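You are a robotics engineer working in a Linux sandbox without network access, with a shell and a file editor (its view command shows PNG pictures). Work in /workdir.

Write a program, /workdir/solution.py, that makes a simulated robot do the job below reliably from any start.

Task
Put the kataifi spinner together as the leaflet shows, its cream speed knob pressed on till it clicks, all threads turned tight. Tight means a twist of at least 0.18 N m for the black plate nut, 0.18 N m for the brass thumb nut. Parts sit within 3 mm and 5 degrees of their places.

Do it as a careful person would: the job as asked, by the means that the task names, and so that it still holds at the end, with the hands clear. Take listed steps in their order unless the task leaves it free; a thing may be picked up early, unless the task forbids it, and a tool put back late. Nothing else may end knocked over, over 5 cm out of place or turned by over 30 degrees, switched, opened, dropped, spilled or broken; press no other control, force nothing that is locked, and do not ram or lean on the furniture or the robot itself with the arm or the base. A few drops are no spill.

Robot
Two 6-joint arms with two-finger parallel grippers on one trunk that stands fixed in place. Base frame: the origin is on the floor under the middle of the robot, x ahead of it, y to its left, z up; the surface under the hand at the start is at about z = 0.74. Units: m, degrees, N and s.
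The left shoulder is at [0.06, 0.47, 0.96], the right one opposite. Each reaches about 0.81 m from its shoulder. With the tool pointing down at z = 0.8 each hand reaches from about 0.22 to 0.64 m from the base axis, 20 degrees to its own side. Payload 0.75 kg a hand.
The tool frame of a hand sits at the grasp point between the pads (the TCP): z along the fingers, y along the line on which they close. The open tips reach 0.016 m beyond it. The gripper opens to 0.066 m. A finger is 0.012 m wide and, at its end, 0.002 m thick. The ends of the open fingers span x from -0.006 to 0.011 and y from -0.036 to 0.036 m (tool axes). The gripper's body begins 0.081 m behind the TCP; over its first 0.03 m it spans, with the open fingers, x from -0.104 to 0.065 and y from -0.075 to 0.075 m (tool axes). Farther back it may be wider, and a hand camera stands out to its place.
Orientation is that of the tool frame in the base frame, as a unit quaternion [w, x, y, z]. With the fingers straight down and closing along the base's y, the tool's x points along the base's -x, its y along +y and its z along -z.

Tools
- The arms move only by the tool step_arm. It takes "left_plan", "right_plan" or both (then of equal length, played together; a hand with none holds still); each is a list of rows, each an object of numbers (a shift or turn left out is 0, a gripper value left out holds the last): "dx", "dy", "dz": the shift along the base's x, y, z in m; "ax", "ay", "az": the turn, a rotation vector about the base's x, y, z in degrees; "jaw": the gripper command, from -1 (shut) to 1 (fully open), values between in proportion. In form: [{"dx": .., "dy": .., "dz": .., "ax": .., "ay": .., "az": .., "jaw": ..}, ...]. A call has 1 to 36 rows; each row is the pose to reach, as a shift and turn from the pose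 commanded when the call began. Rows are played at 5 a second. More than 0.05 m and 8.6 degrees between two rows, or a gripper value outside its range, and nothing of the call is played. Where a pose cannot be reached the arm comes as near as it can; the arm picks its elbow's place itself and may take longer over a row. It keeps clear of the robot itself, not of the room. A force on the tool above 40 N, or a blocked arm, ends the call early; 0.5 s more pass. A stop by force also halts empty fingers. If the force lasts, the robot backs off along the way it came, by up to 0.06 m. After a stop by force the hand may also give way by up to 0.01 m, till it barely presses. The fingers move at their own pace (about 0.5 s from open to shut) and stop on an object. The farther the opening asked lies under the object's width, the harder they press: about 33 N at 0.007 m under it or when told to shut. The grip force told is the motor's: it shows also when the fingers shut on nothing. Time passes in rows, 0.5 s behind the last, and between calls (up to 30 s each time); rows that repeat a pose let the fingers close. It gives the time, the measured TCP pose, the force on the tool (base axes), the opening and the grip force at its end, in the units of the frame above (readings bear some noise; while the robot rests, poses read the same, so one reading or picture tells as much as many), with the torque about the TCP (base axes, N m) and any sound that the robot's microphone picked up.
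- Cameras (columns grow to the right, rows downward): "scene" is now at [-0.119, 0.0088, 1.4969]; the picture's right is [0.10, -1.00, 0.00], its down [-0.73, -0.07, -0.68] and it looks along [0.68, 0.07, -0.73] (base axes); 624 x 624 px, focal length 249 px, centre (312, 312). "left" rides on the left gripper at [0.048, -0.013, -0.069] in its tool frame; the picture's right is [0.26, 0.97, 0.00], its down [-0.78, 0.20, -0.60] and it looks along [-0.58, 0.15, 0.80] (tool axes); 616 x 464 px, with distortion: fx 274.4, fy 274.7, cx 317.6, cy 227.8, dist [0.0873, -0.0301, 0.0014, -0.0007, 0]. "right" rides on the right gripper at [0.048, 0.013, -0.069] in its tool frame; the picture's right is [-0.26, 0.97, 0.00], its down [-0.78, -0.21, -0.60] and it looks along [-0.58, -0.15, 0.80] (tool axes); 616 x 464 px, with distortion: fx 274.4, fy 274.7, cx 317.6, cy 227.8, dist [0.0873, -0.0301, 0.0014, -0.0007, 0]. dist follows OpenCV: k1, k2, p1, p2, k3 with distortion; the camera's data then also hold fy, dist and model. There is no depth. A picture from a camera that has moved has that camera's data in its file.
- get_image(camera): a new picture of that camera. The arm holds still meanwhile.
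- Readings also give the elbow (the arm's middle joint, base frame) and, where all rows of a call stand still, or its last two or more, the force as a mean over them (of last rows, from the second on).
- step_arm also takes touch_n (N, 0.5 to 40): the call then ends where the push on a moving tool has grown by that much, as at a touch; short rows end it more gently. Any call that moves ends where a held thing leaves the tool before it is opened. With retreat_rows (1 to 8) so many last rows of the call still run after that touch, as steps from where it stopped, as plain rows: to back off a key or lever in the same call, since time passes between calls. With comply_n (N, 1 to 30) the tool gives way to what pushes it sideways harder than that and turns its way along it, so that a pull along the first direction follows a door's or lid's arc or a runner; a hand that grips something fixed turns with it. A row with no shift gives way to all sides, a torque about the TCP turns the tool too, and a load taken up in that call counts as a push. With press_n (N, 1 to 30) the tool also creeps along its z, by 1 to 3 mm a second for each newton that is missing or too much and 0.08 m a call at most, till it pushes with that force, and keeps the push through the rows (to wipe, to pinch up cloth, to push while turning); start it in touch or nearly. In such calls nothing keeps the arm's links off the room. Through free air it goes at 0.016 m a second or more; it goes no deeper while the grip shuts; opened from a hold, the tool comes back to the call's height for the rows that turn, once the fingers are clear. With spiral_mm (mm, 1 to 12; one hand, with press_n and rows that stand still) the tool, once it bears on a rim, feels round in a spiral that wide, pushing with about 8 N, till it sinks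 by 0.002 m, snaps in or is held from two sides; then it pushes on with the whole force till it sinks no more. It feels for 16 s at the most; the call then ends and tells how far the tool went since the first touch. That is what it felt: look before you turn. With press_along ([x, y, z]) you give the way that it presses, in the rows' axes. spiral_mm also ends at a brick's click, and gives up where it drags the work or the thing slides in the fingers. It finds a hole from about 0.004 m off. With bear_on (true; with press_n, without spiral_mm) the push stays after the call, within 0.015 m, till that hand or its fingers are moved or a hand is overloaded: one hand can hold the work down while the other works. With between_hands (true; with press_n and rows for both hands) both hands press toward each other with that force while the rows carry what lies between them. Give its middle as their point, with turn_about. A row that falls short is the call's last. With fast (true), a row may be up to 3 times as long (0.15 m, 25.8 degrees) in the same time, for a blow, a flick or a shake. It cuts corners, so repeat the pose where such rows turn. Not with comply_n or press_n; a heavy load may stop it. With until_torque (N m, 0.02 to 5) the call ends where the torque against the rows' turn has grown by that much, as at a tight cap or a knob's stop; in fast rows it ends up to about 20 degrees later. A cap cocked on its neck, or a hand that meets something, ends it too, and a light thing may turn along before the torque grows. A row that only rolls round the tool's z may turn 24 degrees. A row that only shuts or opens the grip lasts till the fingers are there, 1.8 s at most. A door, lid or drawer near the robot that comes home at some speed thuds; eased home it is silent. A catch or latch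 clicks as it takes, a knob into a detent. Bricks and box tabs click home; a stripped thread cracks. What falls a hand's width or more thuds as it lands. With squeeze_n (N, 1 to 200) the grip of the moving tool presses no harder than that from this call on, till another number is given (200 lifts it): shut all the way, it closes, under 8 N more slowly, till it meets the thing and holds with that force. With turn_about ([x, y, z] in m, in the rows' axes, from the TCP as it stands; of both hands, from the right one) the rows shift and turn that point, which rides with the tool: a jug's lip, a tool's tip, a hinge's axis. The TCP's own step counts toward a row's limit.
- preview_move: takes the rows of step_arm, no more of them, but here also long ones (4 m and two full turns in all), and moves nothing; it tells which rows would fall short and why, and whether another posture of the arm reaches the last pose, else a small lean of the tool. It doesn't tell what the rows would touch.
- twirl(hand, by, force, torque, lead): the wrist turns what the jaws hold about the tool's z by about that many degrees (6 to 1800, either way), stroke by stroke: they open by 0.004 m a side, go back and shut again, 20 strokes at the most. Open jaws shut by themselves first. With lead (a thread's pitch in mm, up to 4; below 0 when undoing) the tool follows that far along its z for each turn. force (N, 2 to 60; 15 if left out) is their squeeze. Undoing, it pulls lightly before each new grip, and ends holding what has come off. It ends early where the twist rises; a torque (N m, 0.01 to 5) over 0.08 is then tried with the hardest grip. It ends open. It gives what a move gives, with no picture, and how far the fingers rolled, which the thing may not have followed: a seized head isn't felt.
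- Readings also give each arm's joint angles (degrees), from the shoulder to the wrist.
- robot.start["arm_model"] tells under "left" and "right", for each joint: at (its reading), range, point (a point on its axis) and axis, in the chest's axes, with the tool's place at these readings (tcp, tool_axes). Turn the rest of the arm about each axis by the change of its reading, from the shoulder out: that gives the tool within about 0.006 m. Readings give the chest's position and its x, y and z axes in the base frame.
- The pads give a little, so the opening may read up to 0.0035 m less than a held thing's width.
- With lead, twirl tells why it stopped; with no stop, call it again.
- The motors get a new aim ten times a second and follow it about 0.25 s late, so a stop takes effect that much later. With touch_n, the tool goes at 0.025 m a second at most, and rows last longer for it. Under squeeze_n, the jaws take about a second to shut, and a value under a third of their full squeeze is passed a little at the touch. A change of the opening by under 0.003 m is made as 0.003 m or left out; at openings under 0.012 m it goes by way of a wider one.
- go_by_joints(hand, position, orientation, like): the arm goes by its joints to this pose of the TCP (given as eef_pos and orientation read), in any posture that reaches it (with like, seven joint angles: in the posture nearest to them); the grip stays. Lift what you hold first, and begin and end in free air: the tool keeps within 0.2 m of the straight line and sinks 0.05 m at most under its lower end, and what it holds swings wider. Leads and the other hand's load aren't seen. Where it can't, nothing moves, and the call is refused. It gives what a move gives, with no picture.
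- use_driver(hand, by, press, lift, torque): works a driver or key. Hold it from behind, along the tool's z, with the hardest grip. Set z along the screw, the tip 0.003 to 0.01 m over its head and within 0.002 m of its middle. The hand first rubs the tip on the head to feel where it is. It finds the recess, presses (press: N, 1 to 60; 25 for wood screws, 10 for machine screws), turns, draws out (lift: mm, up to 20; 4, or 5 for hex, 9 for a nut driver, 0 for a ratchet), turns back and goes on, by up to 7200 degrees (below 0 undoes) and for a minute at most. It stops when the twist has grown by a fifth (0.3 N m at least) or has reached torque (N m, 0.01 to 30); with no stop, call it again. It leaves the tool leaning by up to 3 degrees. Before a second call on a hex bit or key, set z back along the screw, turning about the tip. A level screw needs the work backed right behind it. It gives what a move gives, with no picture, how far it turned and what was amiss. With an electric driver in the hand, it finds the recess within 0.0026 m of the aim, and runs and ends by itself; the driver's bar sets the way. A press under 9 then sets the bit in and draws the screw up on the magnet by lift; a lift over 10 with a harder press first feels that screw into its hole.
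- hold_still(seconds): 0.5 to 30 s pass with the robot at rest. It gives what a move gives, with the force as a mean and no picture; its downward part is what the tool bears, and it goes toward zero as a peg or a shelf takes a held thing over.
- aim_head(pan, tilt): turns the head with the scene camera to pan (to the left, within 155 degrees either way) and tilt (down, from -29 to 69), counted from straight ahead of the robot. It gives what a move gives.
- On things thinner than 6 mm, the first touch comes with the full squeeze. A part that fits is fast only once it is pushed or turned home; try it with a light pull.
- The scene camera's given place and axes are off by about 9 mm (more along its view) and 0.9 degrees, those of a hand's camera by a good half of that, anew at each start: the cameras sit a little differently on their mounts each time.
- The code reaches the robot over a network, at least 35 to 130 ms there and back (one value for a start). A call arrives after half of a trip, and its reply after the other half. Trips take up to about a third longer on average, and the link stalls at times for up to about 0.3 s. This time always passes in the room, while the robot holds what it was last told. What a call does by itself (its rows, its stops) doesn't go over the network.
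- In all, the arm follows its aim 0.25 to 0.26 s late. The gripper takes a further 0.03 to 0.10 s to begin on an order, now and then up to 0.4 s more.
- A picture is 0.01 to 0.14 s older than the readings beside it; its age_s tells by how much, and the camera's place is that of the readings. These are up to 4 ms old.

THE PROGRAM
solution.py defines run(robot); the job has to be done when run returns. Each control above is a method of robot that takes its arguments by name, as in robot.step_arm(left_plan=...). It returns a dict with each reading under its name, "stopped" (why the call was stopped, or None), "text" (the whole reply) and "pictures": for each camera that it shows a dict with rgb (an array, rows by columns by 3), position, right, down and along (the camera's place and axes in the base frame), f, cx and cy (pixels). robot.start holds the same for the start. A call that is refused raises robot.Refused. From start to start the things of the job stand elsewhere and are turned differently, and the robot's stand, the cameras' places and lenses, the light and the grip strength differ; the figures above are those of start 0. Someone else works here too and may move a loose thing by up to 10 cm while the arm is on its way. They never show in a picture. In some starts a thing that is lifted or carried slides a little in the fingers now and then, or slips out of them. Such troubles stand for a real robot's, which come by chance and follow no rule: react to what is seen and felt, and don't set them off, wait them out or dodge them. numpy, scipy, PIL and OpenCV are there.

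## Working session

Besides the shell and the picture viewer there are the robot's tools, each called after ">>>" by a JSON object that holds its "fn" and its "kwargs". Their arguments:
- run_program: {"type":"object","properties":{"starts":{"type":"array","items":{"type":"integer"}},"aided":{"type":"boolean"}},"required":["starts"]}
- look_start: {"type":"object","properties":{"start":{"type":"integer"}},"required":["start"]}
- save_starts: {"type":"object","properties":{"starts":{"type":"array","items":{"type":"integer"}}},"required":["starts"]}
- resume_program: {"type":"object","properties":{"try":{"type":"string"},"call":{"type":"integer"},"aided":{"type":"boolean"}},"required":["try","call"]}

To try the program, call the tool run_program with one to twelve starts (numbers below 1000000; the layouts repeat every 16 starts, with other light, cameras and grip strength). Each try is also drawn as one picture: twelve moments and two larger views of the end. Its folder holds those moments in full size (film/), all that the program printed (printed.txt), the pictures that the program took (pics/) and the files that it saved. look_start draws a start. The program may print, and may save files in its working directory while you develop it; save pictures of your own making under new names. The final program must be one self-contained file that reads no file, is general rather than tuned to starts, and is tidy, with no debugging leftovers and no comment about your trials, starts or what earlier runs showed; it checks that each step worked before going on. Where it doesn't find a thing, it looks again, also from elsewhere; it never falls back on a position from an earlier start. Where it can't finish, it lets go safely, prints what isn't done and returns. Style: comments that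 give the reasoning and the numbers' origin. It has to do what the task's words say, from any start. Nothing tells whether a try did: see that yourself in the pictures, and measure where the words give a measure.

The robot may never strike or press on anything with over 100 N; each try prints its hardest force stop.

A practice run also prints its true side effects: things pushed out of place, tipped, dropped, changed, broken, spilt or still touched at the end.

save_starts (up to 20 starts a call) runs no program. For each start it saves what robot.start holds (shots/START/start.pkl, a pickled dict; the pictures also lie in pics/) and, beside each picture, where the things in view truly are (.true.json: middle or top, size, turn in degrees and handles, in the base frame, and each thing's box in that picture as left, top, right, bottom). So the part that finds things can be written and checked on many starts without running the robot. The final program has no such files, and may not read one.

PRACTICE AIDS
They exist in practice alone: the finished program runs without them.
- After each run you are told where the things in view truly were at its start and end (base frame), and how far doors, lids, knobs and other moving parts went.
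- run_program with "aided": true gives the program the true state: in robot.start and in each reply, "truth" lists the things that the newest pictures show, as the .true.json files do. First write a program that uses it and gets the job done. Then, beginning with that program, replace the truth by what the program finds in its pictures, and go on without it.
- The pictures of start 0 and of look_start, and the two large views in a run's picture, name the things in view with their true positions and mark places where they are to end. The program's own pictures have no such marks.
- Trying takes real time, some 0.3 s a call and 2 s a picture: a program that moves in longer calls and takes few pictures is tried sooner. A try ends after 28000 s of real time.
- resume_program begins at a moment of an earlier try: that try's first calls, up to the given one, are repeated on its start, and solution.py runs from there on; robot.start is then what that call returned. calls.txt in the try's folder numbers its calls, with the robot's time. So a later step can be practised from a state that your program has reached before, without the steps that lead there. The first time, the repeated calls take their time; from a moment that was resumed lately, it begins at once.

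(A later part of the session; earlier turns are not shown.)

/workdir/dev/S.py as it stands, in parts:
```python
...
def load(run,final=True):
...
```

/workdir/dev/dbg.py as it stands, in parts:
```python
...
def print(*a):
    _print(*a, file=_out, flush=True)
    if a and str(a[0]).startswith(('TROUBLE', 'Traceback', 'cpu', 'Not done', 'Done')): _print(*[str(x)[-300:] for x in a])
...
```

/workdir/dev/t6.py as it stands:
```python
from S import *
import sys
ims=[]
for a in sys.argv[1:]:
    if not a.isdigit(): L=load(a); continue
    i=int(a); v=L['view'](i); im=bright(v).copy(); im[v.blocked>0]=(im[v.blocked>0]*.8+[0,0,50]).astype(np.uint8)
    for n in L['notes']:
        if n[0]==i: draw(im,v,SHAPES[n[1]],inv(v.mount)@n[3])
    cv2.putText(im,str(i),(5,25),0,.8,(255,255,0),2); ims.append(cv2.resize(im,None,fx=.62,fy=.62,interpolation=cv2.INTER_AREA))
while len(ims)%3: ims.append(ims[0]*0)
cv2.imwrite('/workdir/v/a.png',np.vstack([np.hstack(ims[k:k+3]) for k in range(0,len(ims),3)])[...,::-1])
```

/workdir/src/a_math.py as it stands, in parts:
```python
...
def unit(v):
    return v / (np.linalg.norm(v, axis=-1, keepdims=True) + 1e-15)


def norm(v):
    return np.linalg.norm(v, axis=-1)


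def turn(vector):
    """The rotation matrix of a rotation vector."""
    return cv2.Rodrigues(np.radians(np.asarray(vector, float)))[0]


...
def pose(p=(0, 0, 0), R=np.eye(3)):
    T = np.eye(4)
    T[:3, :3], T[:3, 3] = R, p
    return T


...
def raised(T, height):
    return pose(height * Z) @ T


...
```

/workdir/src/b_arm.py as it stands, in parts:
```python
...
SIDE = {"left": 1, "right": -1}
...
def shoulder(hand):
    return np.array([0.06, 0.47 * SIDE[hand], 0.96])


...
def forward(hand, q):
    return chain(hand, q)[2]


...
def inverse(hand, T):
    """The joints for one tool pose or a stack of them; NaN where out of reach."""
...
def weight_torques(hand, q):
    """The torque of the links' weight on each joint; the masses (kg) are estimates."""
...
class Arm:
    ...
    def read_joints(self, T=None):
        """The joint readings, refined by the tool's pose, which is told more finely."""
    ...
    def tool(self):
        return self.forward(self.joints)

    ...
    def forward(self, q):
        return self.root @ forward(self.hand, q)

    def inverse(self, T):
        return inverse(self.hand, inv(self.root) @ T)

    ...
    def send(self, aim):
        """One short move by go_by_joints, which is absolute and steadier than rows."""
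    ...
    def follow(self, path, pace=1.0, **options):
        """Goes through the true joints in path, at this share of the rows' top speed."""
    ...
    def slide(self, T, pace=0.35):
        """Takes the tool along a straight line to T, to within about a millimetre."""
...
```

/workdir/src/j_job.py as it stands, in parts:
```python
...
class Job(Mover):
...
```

```bash
cd /workdir; cat runs/022_start12/dbg.txt | cut -c1-200 | sed -n '1,17p;76,90p'; cd dev; cat S.py; python - <<'E'
from S import *
import pickle
L=pickle.load(open('/workdir/runs/022_start12/log.pkl','rb'))
np.set_printoptions(suppress=True,precision=3,linewidth=170)
for i in range(352,365):
    n,kw,r=L['calls'][i]
    print(i+1,n,len(kw.get('right_plan',[])),r.get('clock'),r.get('right_eef_pos'),r.get('right_force'),r.get('right_torque'),r.get('right_joint angles'), kw.get('right_plan',[{}])[-1] if n=='step_arm' else '')
E
python t6.py 022_start12 85 86 87 88 89 90
```

```text
search ['nozzle'] [ 0.26 -0.7 ] [0.74 0.46] 4
search ['nozzle'] [ 0.26 -0.7 ] [0.74 0.46] 8
choose hub 8.1 ('left', 'hub', 'aside')
   confirm 70 (0.83, 48, array([ 0.3,  0.6, -0.3,  0. , -0. ,  1.5]))
   confirm 70 (0.86, 50, array([-0. ,  0. , -0.3, -0. , -0. , -0.2]))
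pick hub left 1.4 lean 10 cam low [-39.  37.  96. -14.  45.  86.] 60
   confirm 71 (0.88, 64, array([-1.1, -0.6, -0.5, -0. , -0. , -1.3]))
   closed 0.0423 32.6 [-0.5  0.3 -0.1  0.  -0.1  0.2]
   in hand 72 0.76 44 [-0.7  0.2 -0.2  0.   3.4  0. ]
   in hand 73 0.69 40 [ 0.2  0.1 -0.1 -0.1  0.2 -0. ]
== over hub call 256 t 427.4 view 74
      at [-0.3  0.5  3.1  0.2  0.2  0.1] [-7.2, 11.5, 2.8]
      at [-2.4 -0.7  1.1  0.   0.5  0.1] [-4.4, 9.5, 4.0]
   in hand 74 0.62 36 [ 0.  -0.  -0.1 -0.1 -0.1 -0. ]
      at [-2.4 -0.7  1.1 -0.2  0.5  0.2] [-4.4, 9.5, 4.0]
== after hub call 261 t 431.8 view 75
choose hub 1.7 ('right', 'hub', 'direct')
   >> 364 622.4 step_arm stopped in row 10 (right hand): the force on the tool passed its limit at 40 N (the readings are from after the stop); the commanded pose is now the measured one
== trouble call 364 t 622.4 view 88
TROUBLE stopped in row 10 (right hand): the force on the tool passed its limit at 40 N (the readings are from after the stop); the commanded pose is now the measured one
   in hand 88 0.96 44 [ -1.2  -0.1   0.8   0.2 -15.4  -0.2]
== trouble call 367 t 625.3 view 89
TROUBLE cannot take the plate to its place
   in hand 89 0.91 42 [-0. -0.  0. -0. -0. -0.]
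== trouble call 368 t 625.3 view 90
TROUBLE cannot take the plate to its place
   in hand 90 0.89 41 [-0. -0.  0. -0. -0. -0.]
== trouble call 369 t 625.3 view 91
TROUBLE cannot take the plate to its place
   in hand 91 0.89 41 [-0. -0.  0. -0. -0. -0.]
== trouble call 370 t 625.3 view 92
TROUBLE cannot take the plate to its place
import glob,pickle,json,sys,time
for _f in sorted(glob.glob('/workdir/src/[a-z]_*.py')): exec(compile(open(_f).read(),_f,'exec'))
QUIET=False
def dbg(*a,**k):
    if a and not QUIET: print(*a)
def mmdeg(x): return (np.asarray(x)*[1000,1000,1000,57.3,57.3,57.3]).round(1)
from scipy.optimize import least_squares
BASE=SHAPES['base']
from sheet import sheet,plot
np.set_printoptions(suppress=True,linewidth=170,precision=2)
def draw(im,view,shape,T,col=(255,0,255),k=1,hiding=(),origin=(0,0)):
    P,_,_,sh,_=shape.outline(inv(T)[:3,3]); U=apply(T,P); U=U[sh&(U[:,2]>.015)&(norm(U[:,:2])<1.5*U[:,2])]
    U=U[~crosses(np.zeros(3),U,placed(shape.solids,T)+list(hiding),.8*MM)]
    dots(im,view.pixels(U),col,k,origin)
def dots(im,px,col=(255,0,255),k=1,origin=(0,0)):
    for p in px:
        if np.abs(p).max()<3000: cv2.circle(im,tuple((((p-origin+.5)*k-.5)*16).astype(int).tolist()),int(12*max(1,k*.4)),col,-1,cv2.LINE_AA,4)
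def bright(view,g=.8): return (255*(view.image.clip(0,255)/255)**g).astype(np.uint8)
class FakeLink:
    def __init__(s,r): s.readings=r
def load(run,final=True):
    L=pickle.load(open(f'/workdir/runs/{run}/log.pkl','rb'))
    import os
    if os.path.exists(f'/workdir/runs/{run}/cal.pkl'):
        c=pickle.load(open(f'/workdir/runs/{run}/cal.pkl','rb')); L['base']=c.pop('base'); L['arms']=c
    def view(i):
        d=L['views'][i]; rgb=cv2.imdecode(np.frombuffer(d['png'],np.uint8),1); v=View(dict(d['meta'],rgb=rgb)); off,root,M=L['arms'][d['hand']]
        v.hand=d['hand']; v.opening=d['opening']; v.read=d['read']; v.tool=root@forward(v.hand,d['read']+off); v.mount=M; v.camera=v.tool@M; v.index=i
        v.block([(N,e+MM) for N,e in placed(finger_solids(v.opening),inv(M))]); return v
    L['wood']=dict(L.get('woods',{}))
    def view2(i):
        v=view(i)
        if v.hand not in L['wood']: L['wood'][v.hand]=wood_of([view(j) for j in range(4,min(20,len(L['views']))) if L['views'][j]['hand']==v.hand],L['base'])
        v.wood=L['wood'][v.hand]; return v
    L['view']=view2; return L
SURVEYS=sorted(p.split('/')[-1] for p in glob.glob('/workdir/runs/01[12]_*'))
KIND={'spinner base':'base','black drive hub':'hub','copper hot plate':'plate','spacer sleeve':'sleeve','brass nozzle':'nozzle','nozzle bar':'bar','white batter hopper':'hopper','hopper lid':'lid','black plate nut':'plate nut','brass thumb nut':'thumb nut','cream speed knob':'knob'}
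def truths(L,upto=None):
    """things seen in any call, with 'T': rough pose of the foot in my calibrated frame"""
    seen=[]
    for t in [L['truth0']]+[c[2].get('truth') for c in L['calls'][:upto]]:
        for o in (t if isinstance(t,list) else []):
            if 'centre' in o and not any(s['name']==o['name'] and norm(np.subtract(s['centre'],o['centre']))<.004 for s in seen): seen.append(dict(o))
    b=[o for o in seen if o['name']=='spinner base'][0]; yb=b['yaw']
    if abs(wrap(yb-yaw_of(L['base'])))>90: yb+=180
    M=L['base']@inv(flat(*b['centre'][:2],TABLE,yb))
    for o in seen: o['kind']=KIND.get(o['name'],o['name']); o['T']=M@flat(*o['centre'][:2],o['foot_top_z'][0],o['yaw']); o['p']=apply(M,o['centre'])
    return seen
def crop(v,p,half=.035,n=96):
    c=v.pixels(apply(inv(v.camera),p)); r=half*v.K[0,0]/apply(inv(v.camera),p)[2]
    g=np.linspace(-r,r,n); return v.sample(v.image,np.stack(np.meshgrid(c[0]+g,c[1]+g),-1)).clip(0,255).astype(np.uint8)
def best_view(V,p):
    def s(v):
        U=apply(inv(v.camera),p); px=v.pixels(U[None])
        ok=U[2]>.02 and v.free(px+np.array([[0,0],[25,0],[-25,0],[0,25],[0,-25]])).all()
        return norm(U)+(0 if ok else 9)
    return min(V,key=s)
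def wood_of(V,base):
    cs=[]
    for v in V:
        px=v.grid(8).reshape(-1,2); d=v.rays(px)@v.camera[:3,:3].T; P=v.camera[:3,3]+d*((TABLE-v.camera[2,3])/np.minimum(d[:,2],-1e-3))[:,None]
        b=P-base[:3,3]; ok=v.free(px)&(b[:,0]>-.26)&(b[:,0]<.15)&(np.abs(b[:,1])<.5)
        c=np.stack(chroma(v.sample(v.image,px[ok])),-1); cs.append(c[(c[:,0]>-.05)&(c[:,1]<-.12)])
    return np.median(np.concatenate(cs),0)

def param_fit(build,p0,groups,iters=(8,5,3,2,2),vs=.5,free_rot=False):
    """groups: list of (pose guess, [views]); each group has x,y,yaw; each view a shift with prior vs mm"""
    p=np.array(p0,float); n=len(p); G=len(groups); nv=sum(len(g[1]) for g in groups); x=np.r_[p,np.zeros(3*G+3*nv)]
    def poses(x):
        out=[];j=n+3*G
        for g,(T,V) in enumerate(groups):
            a=x[n+3*g:n+3*g+3]; T=pose(T[:3,3]+[a[0]*MM,a[1]*MM,0],turn(a[2]*Z)@T[:3,:3])
            for v in V: out.append((v,inv(v.camera)@pose(x[j:j+3]*MM)@T)); j+=3
        return out
    for reach in iters:
        sh=build(*x[:n]); F=[v.find_edges(sh,T,reach) for v,T in poses(x)]; ne=len(sh.edges)
        def res(y):
            sh=build(*y[:n]); assert len(sh.edges)==ne
            r=[Fit.misses(sh,v,T,*f)[0]*np.sqrt(f[2])/.4 for (v,T),f in zip(poses(y),F)]
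            return np.concatenate(r+[y[n+3*G:]/vs*2,y[n:n+3*G]/20,(y[:n]-p)/2])
        s=least_squares(res,x,loss='cauchy',f_scale=max(1,reach/2),diff_step=None,max_nfev=25); x=s.x
    cov=np.linalg.inv(s.jac.T@s.jac); print('params',x[:n].round(2),'+-',np.sqrt(np.diag(cov))[:n].round(2),'med res px',(np.median(np.abs(s.fun))*.4).round(2))
    return build(*x[:n]),poses(x)
def overlay(v,shape,T,half,n=200,centre=None):
    p=apply(T,shape.skin.mean(0) if centre is None else centre); c=v.pixels(p); r=half*v.K[0,0]/p[2]; g=np.linspace(-r,r,n)
    im=v.sample(bright(v),np.stack(np.meshgrid(c[0]+g,c[1]+g),-1),cv2.INTER_CUBIC).copy()
    i,planes,w=v.find_edges(shape,T,2); px=v.pixels(apply(T,shape.outline(inv(T)[:3,3])[0][i])); px=(px-c+r)/(2*r)*(n-1)
    dots(im,px[w>0],(255,0,255)); dots(im,px[w==0],(0,255,255)); return im

def replay(run,st=None):
    """eyes with fresh arms + raw views of a survey run"""
    L=load(run); eyes={}
    for h in SIDE:
        e=Eye(Arm(None,h)); eyes[h]=e
    def mk(i):
        d=L['views'][i]; e=eyes[d['hand']]; v=View(dict(d['meta'],rgb=cv2.imdecode(np.frombuffer(d['png'],np.uint8),1))); v.eye,v.read,v.opening,v.hand,v.index=e,d['read'],d['opening'],d['hand'],i
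        e.locate(v); v.block([(N,x+MM) for N,x in placed(finger_solids(v.opening),inv(e.mount))]); return v
    F=[mk(i) for i in range(4)]
    for h,e in eyes.items(): assert e.find_mount([v for v in F if v.hand==h])
    return L,eyes,mk
353 go_by_joints 0 605.6 [0.5324, 0.0295, 0.8164] [1.6, 2.6, 4.3] [-0.15, 0.09, 0.0] [43.4, 57.4, 0.0, 51.9, 19.3, 35.2, -31.9] 
354 go_by_joints 0 606.5 [0.5321, 0.0292, 0.8114] [1.5, 1.9, 3.7] [-0.13, 0.15, -0.01] [43.4, 57.7, 0.0, 52.2, 19.8, 34.5, -32.3] 
355 step_arm 1 607.5 [0.5319, 0.0294, 0.8111] [4.6, 4.2, 4.7] [-0.3, 0.05, -0.05] [43.4, 57.7, 0.0, 52.3, 20.1, 34.4, -32.4] {'jaw': -1.0}
356 step_arm 12 609.6 [0.5276, 0.0247, 0.813] [1.0, 1.7, 0.3] [-0.15, 0.15, 0.03] [43.5, 57.8, 0.0, 50.4, 17.2, 39.3, -29.3] {'dx': 0.0038301324111493784, 'dy': -0.002833480820872758, 'dz': 0.1364834200890086, 'ax': 1.1517172082473393, 'ay': -1.5252126227197533, 'az': -1.1011151790754772}
357 go_by_joints 0 610.5 [0.5276, 0.0248, 0.812] [-7.1, -6.9, -1.8] [0.11, -0.3, -0.1] [43.5, 57.8, 0.0, 50.6, 17.2, 39.0, -29.6] 
358 step_arm 12 612.6 [0.5217, 0.0227, 0.8141] [2.1, 1.7, -0.8] [-0.23, 0.08, 0.0] [43.8, 57.8, 0.0, 49.1, 15.4, 43.0, -27.3] {'dx': 0.0010176795241720882, 'dy': -0.0037160575934219037, 'dz': 0.1199730909434481, 'ax': 0.42490301055919105, 'ay': -0.8307452808052239, 'az': -0.8660241623350109}
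359 go_by_joints 0 613.4 [0.5218, 0.0227, 0.8136] [-8.4, -8.1, -1.1] [0.12, -0.36, -0.08] [43.8, 57.8, 0.0, 49.2, 15.4, 42.8, -27.5] 
360 step_arm 12 615.7 [0.5143, 0.0196, 0.8194] [2.6, 2.2, -0.4] [-0.11, 0.13, -0.07] [44.1, 57.8, 0.0, 46.7, 13.6, 48.7, -24.9] {'dx': 0.0009429574568591281, 'dy': -0.0037265629490471353, 'dz': 0.11987433016718763, 'ax': 0.4394956189380651, 'ay': -0.8247822153272796, 'az': -0.8929903865210161}
361 go_by_joints 0 616.5 [0.5143, 0.0195, 0.8191] [-1.4, -1.0, -1.5] [0.1, -0.04, -0.05] [44.1, 57.9, 0.0, 46.8, 13.6, 48.6, -24.9] 
362 step_arm 12 619.1 [0.5082, 0.0167, 0.8307] [1.2, 2.0, 0.2] [-0.11, 0.08, -0.05] [44.4, 58.0, 0.0, 43.2, 12.0, 55.3, -22.7] {'dx': 0.0006007058174505309, 'dy': -0.003978215552674913, 'dz': 0.10468587187828016, 'ax': -0.44062737716729666, 'ay': 0.10406387946075513, 'az': -0.9535430911751285}
363 go_by_joints 0 619.9 [0.5081, 0.0166, 0.8298] [3.7, 4.4, -1.0] [-0.09, 0.1, -0.02] [44.4, 58.0, 0.0, 43.3, 12.0, 55.1, -22.7] 
364 step_arm 11 622.4 [0.5042, 0.0146, 0.8553] [0.6, 1.1, 0.0] [-0.08, 0.11, -0.07] [44.7, 58.4, 0.0, 36.7, 10.4, 64.1, -19.9] {'dx': 0.0004954961863891105, 'dy': -0.0037239648936231023, 'dz': 0.0946554801196734, 'ax': -0.4172776027737954, 'ay': 0.12565472741079609, 'az': -0.9762657900489948}
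365 go_by_joints 0 623.3 [0.5042, 0.0146, 0.8547] [-5.8, -4.9, -1.5] [0.12, -0.04, -0.12] [44.7, 58.5, 0.0, 36.8, 10.4, 64.0, -19.9] 
```

View /workdir/v/a.png

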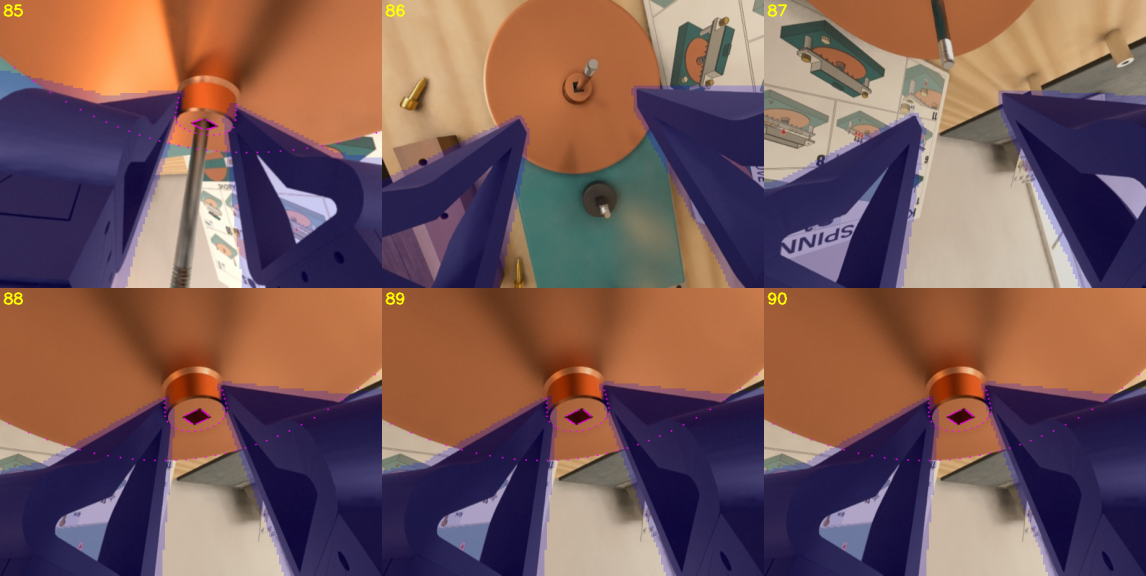

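```bash
cd /workdir; ls runs/022_start12/film runs/022_start12/pics | head -30; sed -n 352,368p runs/022_start12/calls.txt | cut -c1-200; python - <<'E'
import pickle
L=pickle.load(open('/workdir/runs/022_start12/log.pkl','rb'))
print(L['calls'][355][2]['text'])
for i in (354,355,357,359,361,363,365,366):
    t=L['calls'][i][2].get('truth')
    print(i,[ (o['name'],o['centre'],o.get('tilt'),o['yaw']) for o in (t or []) if o['name'] in('spinner base','copper hot plate')])
print([ (k,v) for k,v in L['truth0'][0].items()])
E
```

```text
runs/022_start12/film:
00_0s.png
01_26s.png
02_62s.png
03_92s.png
04_119s.png
05_149s.png
06_195s.png
07_251s.png
08_321s.png
09_407s.png
10_507s.png
11_632s.png

runs/022_start12/pics:
000_left.json
000_left.png
000_right.json
000_right.png
000_scene.json
000_scene.png
002_left.json
002_left.png
005_right.json
005_right.png
015_left.json
015_left.png
020_left.json
020_left.png
024_left.json
352 604.8 s go_by_joints
353 605.6 s go_by_joints
354 606.5 s go_by_joints
355 607.5 s step_arm
356 609.6 s step_arm
357 610.5 s go_by_joints
358 612.6 s step_arm
359 613.4 s go_by_joints
360 615.7 s step_arm
361 616.5 s go_by_joints
362 619.1 s step_arm
363 619.9 s go_by_joints
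364 622.4 s step_arm
365 623.3 s go_by_joints
366 625.3 s step_arm
367 625.5 s get_image
368 627.0 s get_image
clock: 609.6
left_eef_pos: [0.2853, 0.5425, 1.0597]
left_orientation: [0.023, -0.091, 0.995, 0.042]
left_force: [-0.2, -0.4, -0.1]
left_torque: [-0.05, 0.11, -0.02]
left_opening: 0.0413
left_grip_force: 0.1
left_joint angles: [-14.1, -25.5, 0.0, 115.1, -4.4, 87.0, -3.6]
left_elbow: [-0.0132, 0.4519, 1.2561]
right_eef_pos: [0.5276, 0.0247, 0.813]
right_orientation: [0.26, -0.495, 0.814, 0.157]
right_force: [1.0, 1.7, 0.3]
right_torque: [-0.15, 0.15, 0.03]
right_opening: 0.0315
right_grip_force: 33.7
right_joint angles: [43.5, 57.8, 0.0, 50.4, 17.2, 39.3, -29.3]
right_elbow: [0.2672, -0.2739, 1.0699]
right joints allow a turn about the tool's z of: [200.0, -140.0]
chest position: [0.0, 0.0001, 0.9599]
chest axes: [[1.0, 0.0, -0.0001], [0.0, 1.0, 0.0], [0.0001, 0.0, 1.0]]
head pan, tilt: [-9.6, 58.1]
stops so far: 1, the hardest at 40 N
stopped in row 8 (right hand): the force on the tool passed its limit at 40 N (the readings are from after the stop); the commanded pose is now the measured one
354 [('spinner base', [0.529, -0.113, 0.815], 0, -94.0), ('copper hot plate', [0.537, 0.028, 0.801], 0, 174.0)]
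355 [('spinner base', [0.526, -0.114, 0.815], 0, -93.0), ('copper hot plate', [0.532, 0.024, 0.802], 1, 174.0)]
357 [('spinner base', [0.523, -0.116, 0.815], 0, -91.0), ('copper hot plate', [0.525, 0.022, 0.803], 1, 174.0)]
359 [('spinner base', [0.519, -0.119, 0.815], 0, -90.0), ('copper hot plate', [0.517, 0.02, 0.808], 2, 174.0)]
361 [('spinner base', [0.516, -0.121, 0.815], 0, -88.0), ('copper hot plate', [0.51, 0.017, 0.818], 3, 174.0)]
363 [('spinner base', [0.513, -0.122, 0.815], 0, -87.0), ('copper hot plate', [0.505, 0.016, 0.842], 4, 173.0)]
365 [('spinner base', [0.512, -0.122, 0.815], 0, -87.0), ('copper hot plate', [0.503, 0.016, 0.887], 4, 173.0)]
366 [('spinner base', [0.512, -0.122, 0.815], 0, -87.0), ('copper hot plate', [0.503, 0.016, 0.887], 4, 173.0)]
[('name', 'spinner base'), ('centre', [0.529, -0.113, 0.815]), ('size', [0.32, 0.21, 0.151]), ('yaw', -94.0), ('tilt', 0), ('foot_top_z', [0.74, 0.891])]
```

View /workdir/runs/022_start12/film.png

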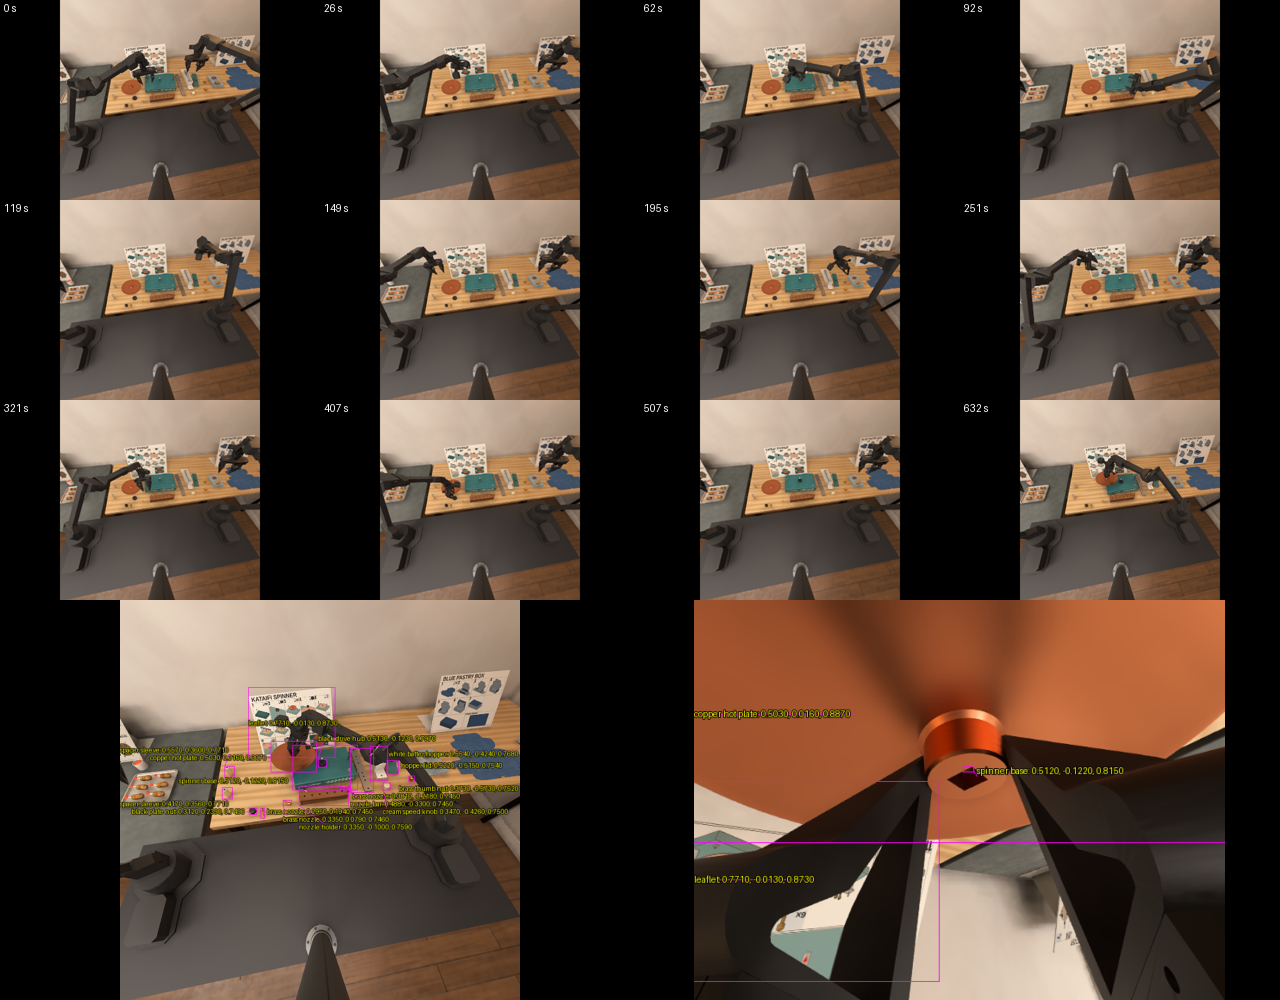

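```bash
cd /workdir/dev; export OMP_NUM_THREADS=1; python - <<'E'
from S import *
import pickle
for run,h,a,b in (('022_start7','left',160,190),('022_start12','left',305,334),('022_start12','right',350,367),('022_start0','left',130,146)):
    L=pickle.load(open(f'/workdir/runs/{run}/log.pkl','rb')); print(run,h)
    sg=np.array([-SIDE[h],1,1,-SIDE[h],1,-SIDE[h]])
    for i in range(a,b):
        n,kw,r=L['calls'][i]
        if n=='get_image' or (kw.get('hand',h)!=h) or (n=='step_arm' and h+'_plan' not in kw): continue
        q=sg*np.array(r[h+'_joint angles'])[[0,1,3,4,5,6]]
        cmd=(np.array(kw['like'])[[0,1,3,4,5,6]]*sg-q).round(1) if n=='go_by_joints' else len(kw[h+'_plan'])
        T=forward(h,q); d=norm(T[:2,3]-shoulder(h)[:2])
        print(i+1,n[:4],q[1:3],'d %.3f z %.3f'%(d,T[2,3]),'tau %.1f'%weight_torques(h,q)[1],'F',r[h+'_force'],'open',r[h+'_opening'],cmd)
E
```

```text
022_start7 left
161 step [ 40.2 108. ] d 0.510 z 0.769 tau 8.9 F [-3.7, -0.2, 1.5] open 0.0403 1
162 step [ 35.7 109.1] d 0.509 z 0.797 tau 8.7 F [6.5, -2.1, -8.3] open 0.0403 3
163 step [ 35.6 109.3] d 0.508 z 0.798 tau 8.7 F [9.8, -0.9, -7.1] open 0.0661 1
164 step [35.5 70.9] d 0.504 z 0.893 tau 9.9 F [-11.1, 7.2, -0.1] open 0.0661 16
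165 go_b [35.8 70.7] d 0.504 z 0.892 tau 10.0 F [-1.5, 1.6, 2.1] open 0.0661 [-0.1 -0.6 -0.2  0.2  0.  -0.4]
167 step [35.8 70.7] d 0.505 z 0.892 tau 10.0 F [0.7, -0.5, 3.0] open 0.049 1
168 step [ 36.1 109.1] d 0.507 z 0.795 tau 8.7 F [8.7, -1.5, -4.1] open 0.049 16
169 go_b [ 36.  109.1] d 0.509 z 0.796 tau 8.7 F [8.0, 0.2, -5.8] open 0.049 [-0.3 -1.9 -0.1 -0.2  0.4  0.3]
171 step [ 37.9 108.4] d 0.512 z 0.787 tau 8.8 F [-6.9, 0.0, 5.5] open 0.049 2
172 go_b [ 38.7 108.4] d 0.510 z 0.781 tau 8.8 F [2.1, -1.1, 4.6] open 0.049 [ 0.4 -0.4  0.2 -0.6  0.2  0.4]
173 go_b [ 39.5 108.3] d 0.511 z 0.776 tau 8.8 F [-7.0, 0.9, 5.5] open 0.049 [ 0.4 -0.5 -0.9  0.2  0.3 -0.1]
174 go_b [ 40.1 107.9] d 0.511 z 0.772 tau 8.9 F [-7.1, 0.4, 5.9] open 0.049 [ 0.4 -0.5 -0.6 -0.1  0.2  0.1]
175 go_b [ 40.5 108.2] d 0.508 z 0.767 tau 8.9 F [0.2, -0.3, 4.4] open 0.049 [ 0.3 -0.4  0.1 -0.2  0.4  0. ]
176 step [ 40.5 108.2] d 0.508 z 0.768 tau 8.9 F [0.3, -0.7, 3.1] open 0.0314 1
177 step [ 37.  109.5] d 0.503 z 0.786 tau 8.7 F [9.8, -1.5, -15.1] open 0.0314 3
179 step [60.3 38.4] d 0.737 z 0.882 tau 12.5 F [-18.3, 20.7, -4.5] open 0.0314 36
180 step [61.2 38.2] d 0.737 z 0.873 tau 12.5 F [0.1, -0.1, -0.5] open 0.0314 1
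181 go_b [61.2 39.4] d 0.736 z 0.866 tau 12.5 F [15.8, -17.7, -7.5] open 0.0314 [ 0.4 -3.  -0.5  0.2 -0.6 -0.2]
183 step [61.2 38.6] d 0.737 z 0.870 tau 12.5 F [-5.2, 5.0, -6.8] open 0.0314 5
184 go_b [61.9 39.5] d 0.737 z 0.859 tau 12.5 F [-0.1, -2.7, 0.2] open 0.0314 [ 0.4 -1.4 -0.1 -0.3 -1.   0.1]
185 step [61.9 38.3] d 0.736 z 0.863 tau 12.6 F [0.3, 0.0, -9.4] open 0.0311 4
186 step [61.7 39.3] d 0.736 z 0.861 tau 12.5 F [20.0, -24.1, -9.7] open 0.0311 2
187 step [61.7 39. ] d 0.736 z 0.863 tau 12.5 F [17.9, -18.0, -10.3] open 0.0311 4
188 step [61.7 39. ] d 0.736 z 0.863 tau 12.5 F [3.5, -4.0, -9.4] open 0.0311 3
189 step [61.6 39. ] d 0.737 z 0.865 tau 12.5 F [7.4, -8.6, -7.9] open 0.0311 2
190 step [62.4 47.6] d 0.739 z 0.830 tau 12.4 F [-1.2, 1.3, 1.1] open 0.0311 2
022_start12 left
306 step [36.3 74.3] d 0.534 z 0.868 tau 10.1 F [-10.5, 4.8, 0.8] open 0.066 14
307 go_b [36.8 73.5] d 0.536 z 0.867 tau 10.1 F [-11.5, 4.8, -0.1] open 0.066 [ 0.4 -0.7 -0.7 -0.3 -0.2 -0.1]
309 step [36.8 73.5] d 0.537 z 0.867 tau 10.1 F [-7.8, 2.3, 0.8] open 0.049 1
310 step [46.5 74.9] d 0.559 z 0.810 tau 10.5 F [-0.7, 1.7, 2.6] open 0.049 11
311 go_b [46.6 74.5] d 0.560 z 0.811 tau 10.6 F [-8.9, 8.7, 3.4] open 0.049 [-0.2 -0.6 -0.8  0.3  0.1 -0.4]
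313 step [49.3 74.5] d 0.562 z 0.786 tau 10.6 F [-6.8, 6.5, 3.7] open 0.049 4
314 go_b [50.  74.2] d 0.563 z 0.782 tau 10.7 F [-3.1, 2.2, 4.1] open 0.049 [ 0.  -0.4 -0.6  0.3  0.2 -0.1]
315 go_b [50.7 74.3] d 0.560 z 0.775 tau 10.7 F [0.1, -0.2, 3.3] open 0.049 [-0.1 -0.7  0.   0.3 -0.2 -0.1]
316 go_b [50.9 74.3] d 0.560 z 0.773 tau 10.7 F [-1.1, 0.6, 3.9] open 0.049 [-0.  -0.7  0.1  0.4 -0.4 -0.3]
317 go_b [51.1 74.3] d 0.563 z 0.772 tau 10.7 F [0.4, -0.2, 3.2] open 0.049 [-0.1 -0.6 -0.5  0.2  0.3 -0.2]
318 step [51.1 74.3] d 0.563 z 0.772 tau 10.7 F [-1.9, 1.0, 3.5] open 0.0312 1
319 step [47.8 74.6] d 0.558 z 0.798 tau 10.6 F [3.8, -3.5, -13.1] open 0.0312 4
321 step [43.4 52.5] d 0.642 z 0.930 tau 11.3 F [-17.0, 12.8, -7.1] open 0.0312 36
322 step [47.  49.6] d 0.647 z 0.911 tau 11.5 F [-16.8, 11.8, -5.5] open 0.0312 3
323 go_b [47.1 48.9] d 0.649 z 0.914 tau 11.5 F [-5.6, 4.0, -8.5] open 0.0312 [ 0.4 -2.5 -1.1 -0.4 -0.7  0. ]
325 go_b [47.1 48.9] d 0.649 z 0.915 tau 11.5 F [4.0, -3.1, -5.5] open 0.0312 [ 0.3 -2.5 -0.9 -0.4 -0.5 -0.2]
326 go_b [46.9 50.4] d 0.649 z 0.909 tau 11.5 F [8.5, -7.1, -2.8] open 0.0312 [ 0.2 -2.3 -0.2 -0.8 -0.8  0.4]
327 step [47.1 48.9] d 0.649 z 0.915 tau 11.5 F [-4.1, 3.3, -9.6] open 0.0312 4
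328 go_b [46.8 50.8] d 0.650 z 0.909 tau 11.5 F [9.4, -8.2, -2.6] open 0.0312 [-0.1 -2.2 -0.6 -0.6 -0.5  0.3]
329 step [47.1 49. ] d 0.649 z 0.914 tau 11.5 F [-2.8, 3.5, -9.0] open 0.0312 4
330 go_b [46.9 50.3] d 0.651 z 0.911 tau 11.5 F [6.9, -5.4, -2.8] open 0.0312 [-0.1 -2.2 -0.4 -0.4 -0.7  0.3]
331 go_b [47.3 51.1] d 0.650 z 0.902 tau 11.5 F [-0.3, -0.5, -0.6] open 0.0312 [-0.  -1.1 -0.9 -0.2 -0.4  0.2]
332 step [47.6 51.5] d 0.651 z 0.897 tau 11.5 F [0.5, -1.2, 0.8] open 0.0312 2
333 step [52.6 57.9] d 0.648 z 0.816 tau 11.6 F [-1.2, -0.8, -0.6] open 0.0312 2
334 step [52.9 58. ] d 0.648 z 0.813 tau 11.6 F [-1.3, -0.5, 0.2] open 0.0312 2
022_start12 right
351 go_b [56.8 51.6] d 0.688 z 0.823 tau 12.0 F [0.1, 0.8, 3.0] open 0.049 [-0.  -0.8  0.1  0.4 -0.6 -0.4]
352 go_b [57.1 51.9] d 0.687 z 0.818 tau 12.0 F [0.4, 1.1, 3.8] open 0.049 [-0.  -0.7  0.   0.4 -0.5 -0.2]
353 go_b [57.4 51.9] d 0.687 z 0.815 tau 12.0 F [1.6, 2.6, 4.3] open 0.049 [ 0.  -0.7 -0.1  0.6 -0.5 -0.3]
354 go_b [57.7 52.2] d 0.687 z 0.811 tau 12.0 F [1.5, 1.9, 3.7] open 0.049 [ 0.1 -0.6 -0.2  0.4 -0.1 -0.2]
355 step [57.7 52.3] d 0.687 z 0.811 tau 12.0 F [4.6, 4.2, 4.7] open 0.0315 1
356 step [57.8 50.4] d 0.681 z 0.812 tau 12.0 F [1.0, 1.7, 0.3] open 0.0315 12
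357 go_b [57.8 50.6] d 0.681 z 0.811 tau 12.0 F [-7.1, -6.9, -1.8] open 0.0315 [-0.  -1.4 -0.6  0.2  0.1  0.3]
358 step [57.8 49.1] d 0.675 z 0.814 tau 12.0 F [2.1, 1.7, -0.8] open 0.0315 12
359 go_b [57.8 49.2] d 0.676 z 0.813 tau 12.0 F [-8.4, -8.1, -1.1] open 0.0315 [-0.  -1.3 -0.5  0.2  0.   0.2]
360 step [57.8 46.7] d 0.668 z 0.820 tau 12.0 F [2.6, 2.2, -0.4] open 0.0315 12
361 go_b [57.9 46.8] d 0.668 z 0.818 tau 12.0 F [-1.4, -1.0, -1.5] open 0.0315 [ 0.  -1.4 -0.5  0.1 -0.1  0.1]
362 step [58.  43.2] d 0.662 z 0.830 tau 12.1 F [1.2, 2.0, 0.2] open 0.0315 12
363 go_b [58.  43.3] d 0.662 z 0.830 tau 12.1 F [3.7, 4.4, -1.0] open 0.0315 [-0.  -1.3 -0.5  0.2 -0.   0.1]
364 step [58.4 36.7] d 0.658 z 0.856 tau 12.1 F [0.6, 1.1, 0.0] open 0.0315 11
365 go_b [58.5 36.8] d 0.658 z 0.854 tau 12.1 F [-5.8, -4.9, -1.5] open 0.0315 [-0.  -1.4 -0.5  0.1 -0.1 -0. ]
366 step [59.8 25.2] d 0.656 z 0.900 tau 12.1 F [-13.4, -12.0, -9.5] open 0.0315 7
022_start0 left
132 step [41.6 83.2] d 0.546 z 0.782 tau 10.1 F [0.9, -0.1, 3.7] open 0.0485 4
133 go_b [42.  83.5] d 0.546 z 0.778 tau 10.1 F [2.1, -0.2, 3.6] open 0.0485 [ 0.1 -0.4 -0.2  0.2 -0.  -0.3]
134 go_b [42.7 83.3] d 0.544 z 0.772 tau 10.2 F [-12.3, -1.1, 4.3] open 0.0485 [ 0.1 -0.6 -0.8  0.3 -0.4 -0.3]
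135 go_b [43.  83.2] d 0.546 z 0.770 tau 10.2 F [-2.9, -1.5, 4.1] open 0.0485 [ 0.2 -0.6 -0.2  0.5 -0.4 -0.5]
136 go_b [43.4 83.2] d 0.546 z 0.766 tau 10.2 F [-0.4, 1.4, 2.7] open 0.0485 [-0.1 -0.7 -0.  -0.  -0.2 -0.4]
137 step [43.4 83.3] d 0.546 z 0.766 tau 10.2 F [6.0, 0.8, 5.6] open 0.0315 1
138 step [40.2 83.2] d 0.539 z 0.792 tau 10.1 F [0.7, 0.8, -13.2] open 0.0315 5
140 step [48.6 50.8] d 0.610 z 0.871 tau 11.4 F [-12.4, 10.2, -4.2] open 0.0315 33
141 go_b [48.8 50.1] d 0.611 z 0.873 tau 11.4 F [-9.7, 6.7, -8.8] open 0.0315 [ 0.3 -2.5 -0.9  0.2 -0.7 -0. ]
143 go_b [48.8 50. ] d 0.613 z 0.874 tau 11.4 F [8.0, -6.7, -5.2] open 0.0315 [ 0.3 -2.5 -0.4  0.3 -0.6 -0.5]
144 go_b [48.8 50.6] d 0.614 z 0.871 tau 11.4 F [9.9, -8.3, -3.0] open 0.0315 [ 0.2 -2.4  0.1 -0.1 -0.8 -0.3]
145 go_b [48.8 51.6] d 0.614 z 0.866 tau 11.4 F [7.2, -6.7, -3.3] open 0.0315 [ 0.2 -1.9 -0.4 -0.2 -0.2  0. ]
146 step [48.9 52.4] d 0.613 z 0.861 tau 11.4 F [6.4, -3.7, -2.8] open 0.0315 2
```

```bash
cd /workdir; cat dev/resume.py dev/build.sh; cat > /tmp/x.py <<'E'
def dev_run(robot):
    job=Job(robot); hand=job.hands[0]; arm=hand.arm
    T0=arm.tool
    arm.slide(raised(T0,0.09)); print('lifted',arm.tool[:3,3],arm.joints)
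    az=unit(np.r_[T0[:2,3]-shoulder('left')[:2],0]); d0=norm(T0[:2,3]-shoulder('left')[:2])
    side=np.cross(Z,az)
    for d,lean in ((0.52,0),(0.60,0),(0.65,15),(0.69,25),(0.73,38)):
        T=pose(T0[:3,3]+(d-d0)*az+0.085*Z,turn(-lean*side)@T0[:3,:3]); q=arm.inverse(T)
        print('d',d,q,'tau',weight_torques('left',q))
        if np.isnan(q).any(): continue
        print(arm.follow([q],0.6))
        for j,leads in ((1,list(np.arange(0,-6.1,-.5))+list(np.arange(-5.5,0.6,.5))),(2,list(np.arange(0,-3.1,-.5))+list(np.arange(-2.5,1.6,.5)))):
            aim0=q-arm.offsets; aim0[1]-=1.0; out=[]
            for l in leads:
                aim=aim0.copy(); aim[j]+=l; r=arm.send(aim); out.append((round(aim[j]-aim0[j],1),round(arm.read_joints()[j]-aim[j],2)))
                if r['stopped']: out.append('STOP'); break
            print('  j',j,' '.join(f'{o[0]}:{o[1]}' if o!='STOP' else o for o in out))
E
python dev/resume.py 022_start0 145 /tmp/x.py
```

```text
"""usage: resume.py RUN CALL [extra files]: builds solution.py with the snapshot taken at that call"""
import sys,pickle,zlib,base64,glob
run,call=sys.argv[1],int(sys.argv[2])
L=pickle.load(open(f'/workdir/runs/{run}/log.pkl','rb'))
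c,label,s=[x for x in L['snaps'] if x[0]==call][0]
src=''.join(open(f).read() for f in sorted(glob.glob('/workdir/src/[a-z]_*.py')))
src+=f"\nCALL0 = {c}\nSNAP = {base64.b64encode(zlib.compress(pickle.dumps(s)))!r}\n"+''.join(open(f).read() for f in ['/workdir/dev/dbg.py']+sys.argv[3:])
open('/workdir/solution.py','w').write(src); print('resume',run,c,label)
#!/bin/bash
# usage: dev/build.sh [extra files]  -> solution.py
cd /workdir; cat src/[a-z]_*.py "$@" > solution.py
resume 022_start0 145 over plate
```

>>> {"fn": "resume_program", "kwargs": {"try": "022_start0", "call": 145, "aided": true}}

```text
start 0: the program ran to its end; ended at 416 s after 200 calls; force stops 1, the hardest at 40 N; side effects: ks plate is still touched; picture: runs/023_start0/film.png
truly, at the start (base frame, m): spinner base middle [0.529, 0.078, 0.815], turned -91.0 degrees; black drive hub middle [0.455, 0.285, 0.747], turned -165.0 degrees; copper hot plate middle [0.605, 0.478, 0.751], turned -58.0 degrees; spacer sleeve middle [0.371, 0.412, 0.771], turned 9.0 degrees; spacer sleeve middle [0.315, 0.268, 0.771], turned -144.0 degrees; brass nozzle middle [0.378, 0.272, 0.745], turned -7.0 degrees; brass nozzle middle [0.292, 0.445, 0.746], turned -168.0 degrees; brass nozzle middle [0.38, 0.174, 0.746], turned -171.0 degrees; brass nozzle middle [0.403, 0.348, 0.746], turned -87.0 degrees; brass nozzle middle [0.381, 0.112, 0.746], turned 23.0 degrees; brass nozzle middle [0.287, 0.08, 0.746], turned -125.0 degrees; nozzle bar middle [0.476, -0.137, 0.745], turned -4.0 degrees; white batter hopper middle [0.496, -0.22, 0.768], turned 2.0 degrees; hopper lid middle [0.49, -0.295, 0.754], turned 0.0 degrees; black plate nut middle [0.388, 0.524, 0.749], turned -156.0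 degrees; brass thumb nut middle [0.412, -0.373, 0.752], turned -113.0 degrees
truly, at the end (base frame, m): spinner base middle [0.529, 0.078, 0.815], turned -91.0 degrees; black drive hub middle [0.53, 0.077, 0.797], turned -92.0 degrees; copper hot plate middle [0.624, 0.002, 0.906], turned -97.0 degrees; spacer sleeve middle [0.371, 0.412, 0.771], turned 9.0 degrees; spacer sleeve middle [0.315, 0.268, 0.771], turned -144.0 degrees; brass nozzle middle [0.378, 0.272, 0.745], turned -7.0 degrees; brass nozzle middle [0.292, 0.445, 0.746], turned -168.0 degrees; brass nozzle middle [0.38, 0.174, 0.746], turned -171.0 degrees; brass nozzle middle [0.403, 0.348, 0.746], turned -87.0 degrees; brass nozzle middle [0.381, 0.112, 0.746], turned 23.0 degrees; brass nozzle middle [0.287, 0.08, 0.746], turned -125.0 degrees; nozzle bar middle [0.476, -0.137, 0.745], turned -4.0 degrees; white batter hopper middle [0.496, -0.22, 0.768], turned 2.0 degrees; hopper lid middle [0.49, -0.295, 0.754], turned 0.0 degrees; black plate nut middle [0.388, 0.524, 0.749], turned -156.0 degrees; brass thumb nut middle [0.412, -0.373, 0.752], turned -113.0 degrees
cpu 1 pictures 0
```

```bash
cd /workdir; cat runs/023_start0/dbg.txt | cut -c1-420
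```

```text
lifted [0.52 0.08 0.95] [-40.11  47.59  37.64   0.24  81.44   1.31]
d 0.52 [-40.09  24.    78.48   0.27  63.04   1.29] tau [ 0.    9.17  4.78 -0.    0.24  0.  ]
None
  j 1 0.0:1.72 -0.5:2.2 -1.0:2.69 -1.5:2.79 -2.0:2.78 -2.5:2.76 -3.0:2.85 -3.5:2.88 -4.0:2.98 -4.5:2.83 -5.0:2.82 -5.5:2.87 -6.0:2.96 -5.5:2.45 -5.0:1.9 -4.5:1.42 -4.0:0.94 -3.5:0.74 -3.0:0.92 -2.5:1.03 -2.0:0.69 -1.5:0.81 -1.0:0.77 -0.5:0.66 0.0:0.75 0.5:0.78
  j 2 0.0:0.92 -0.5:1.26 -1.0:1.38 -1.5:1.41 -2.0:1.19 -2.5:1.51 -3.0:1.63 -2.5:1.06 -2.0:0.57 -1.5:0.78 -1.0:0.43 -0.5:0.8 0.0:0.46 0.5:0.69 1.0:0.33 1.5:0.84
d 0.6 [-40.09  43.45  44.91   0.25  77.17   1.36] tau [ 0.   11.09  4.89 -0.    0.24  0.  ]
None
  j 1 0.0:1.75 -0.5:2.26 -1.0:2.79 -1.5:3.27 -2.0:2.96 -2.5:3.45 -3.0:3.27 -3.5:3.57 -4.0:3.56 -4.5:3.4 -5.0:3.49 -5.5:3.4 -6.0:3.73 -5.5:3.16 -5.0:2.59 -4.5:2.04 -4.0:1.56 -3.5:1.46 -3.0:1.25 -2.5:1.06 -2.0:0.99 -1.5:1.43 -1.0:1.11 -0.5:0.82 0.0:1.18 0.5:0.98
  j 2 0.0:1.07 -0.5:1.47 -1.0:1.59 -1.5:0.87 -2.0:1.28 -2.5:1.65 -3.0:0.79 -2.5:0.54 -2.0:0.18 -1.5:0.36 -1.0:0.31 -0.5:0.99 0.0:0.7 0.5:1.08 1.0:0.69 1.5:0.32
d 0.65 [-40.09  43.98  47.62   0.3   58.93   1.24] tau [ 0.   11.36  5.12 -0.    0.48  0.  ]
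None
  j 1 0.0:1.31 -0.5:1.94 -1.0:2.43 -1.5:2.91 -2.0:3.41 -2.5:3.46 -3.0:3.54 -3.5:3.56 -4.0:3.28 -4.5:3.48 -5.0:3.81 -5.5:3.5 -6.0:3.6 -5.5:2.95 -5.0:2.42 -4.5:1.94 -4.0:1.43 -3.5:1.42 -3.0:1.18 -2.5:1.24 -2.0:1.06 -1.5:0.93 -1.0:1.15 -0.5:1.36 0.0:1.05 0.5:0.96
  j 2 0.0:1.11 -0.5:0.99 -1.0:0.99 -1.5:0.78 -2.0:0.99 -2.5:1.33 -3.0:0.84 -2.5:0.37 -2.0:0.3 -1.5:0.62 -1.0:0.83 -0.5:0.42 0.0:0.58 0.5:0.77 1.0:0.89 1.5:0.67
d 0.69 [-40.09  47.91  44.05   0.36  48.56   1.14] tau [ 0.   11.78  5.26 -0.    0.62  0.  ]
None
  j 1 0.0:1.63 -0.5:2.13 -1.0:2.66 -1.5:3.12 -2.0:3.62 -2.5:3.8 -3.0:3.77 -3.5:3.75 -4.0:4.0 -4.5:3.62 -5.0:3.71 -5.5:3.94 -6.0:4.05 -5.5:2.8 -5.0:2.29 -4.5:1.79 -4.0:1.4 -3.5:1.31 -3.0:1.33 -2.5:1.24 -2.0:1.35 -1.5:1.31 -1.0:1.02 -0.5:1.21 0.0:1.03 0.5:1.14
  j 2 0.0:0.68 -0.5:1.16 -1.0:1.11 -1.5:1.03 -2.0:1.13 -2.5:1.55 -3.0:1.54 -2.5:1.05 -2.0:0.54 -1.5:0.61 -1.0:0.76 -0.5:0.9 0.0:0.98 0.5:0.84 1.0:0.54 1.5:0.64
d 0.73 [-40.09  51.58  43.3    0.54  32.65   0.92] tau [ 0.   12.16  5.4  -0.    0.77  0.  ]
None
   >> 329 402.2 go_by_joints stopped (left hand): the force on the tool passed its limit at 40 N (the readings are from after the stop); the commanded pose is now the measured one
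  j 1 0.0:1.39 -0.5:1.88 -1.0:2.38 -1.5:2.82 -2.0:3.35 -2.5:3.83 -3.0:4.31 -3.5:4.77 -4.0:5.22 -4.5:5.79 STOP
  j 2 0.0:1.04 -0.5:1.34 -1.0:1.59 -1.5:1.76 -2.0:1.47 -2.5:1.81 -3.0:1.1 -2.5:0.93 -2.0:0.64 -1.5:0.5 -1.0:1.01 -0.5:0.49 0.0:0.7 0.5:0.53 1.0:0.9 1.5:0.58
== end call 345 t 415.6 view 0
cpu 1 pictures 0
```

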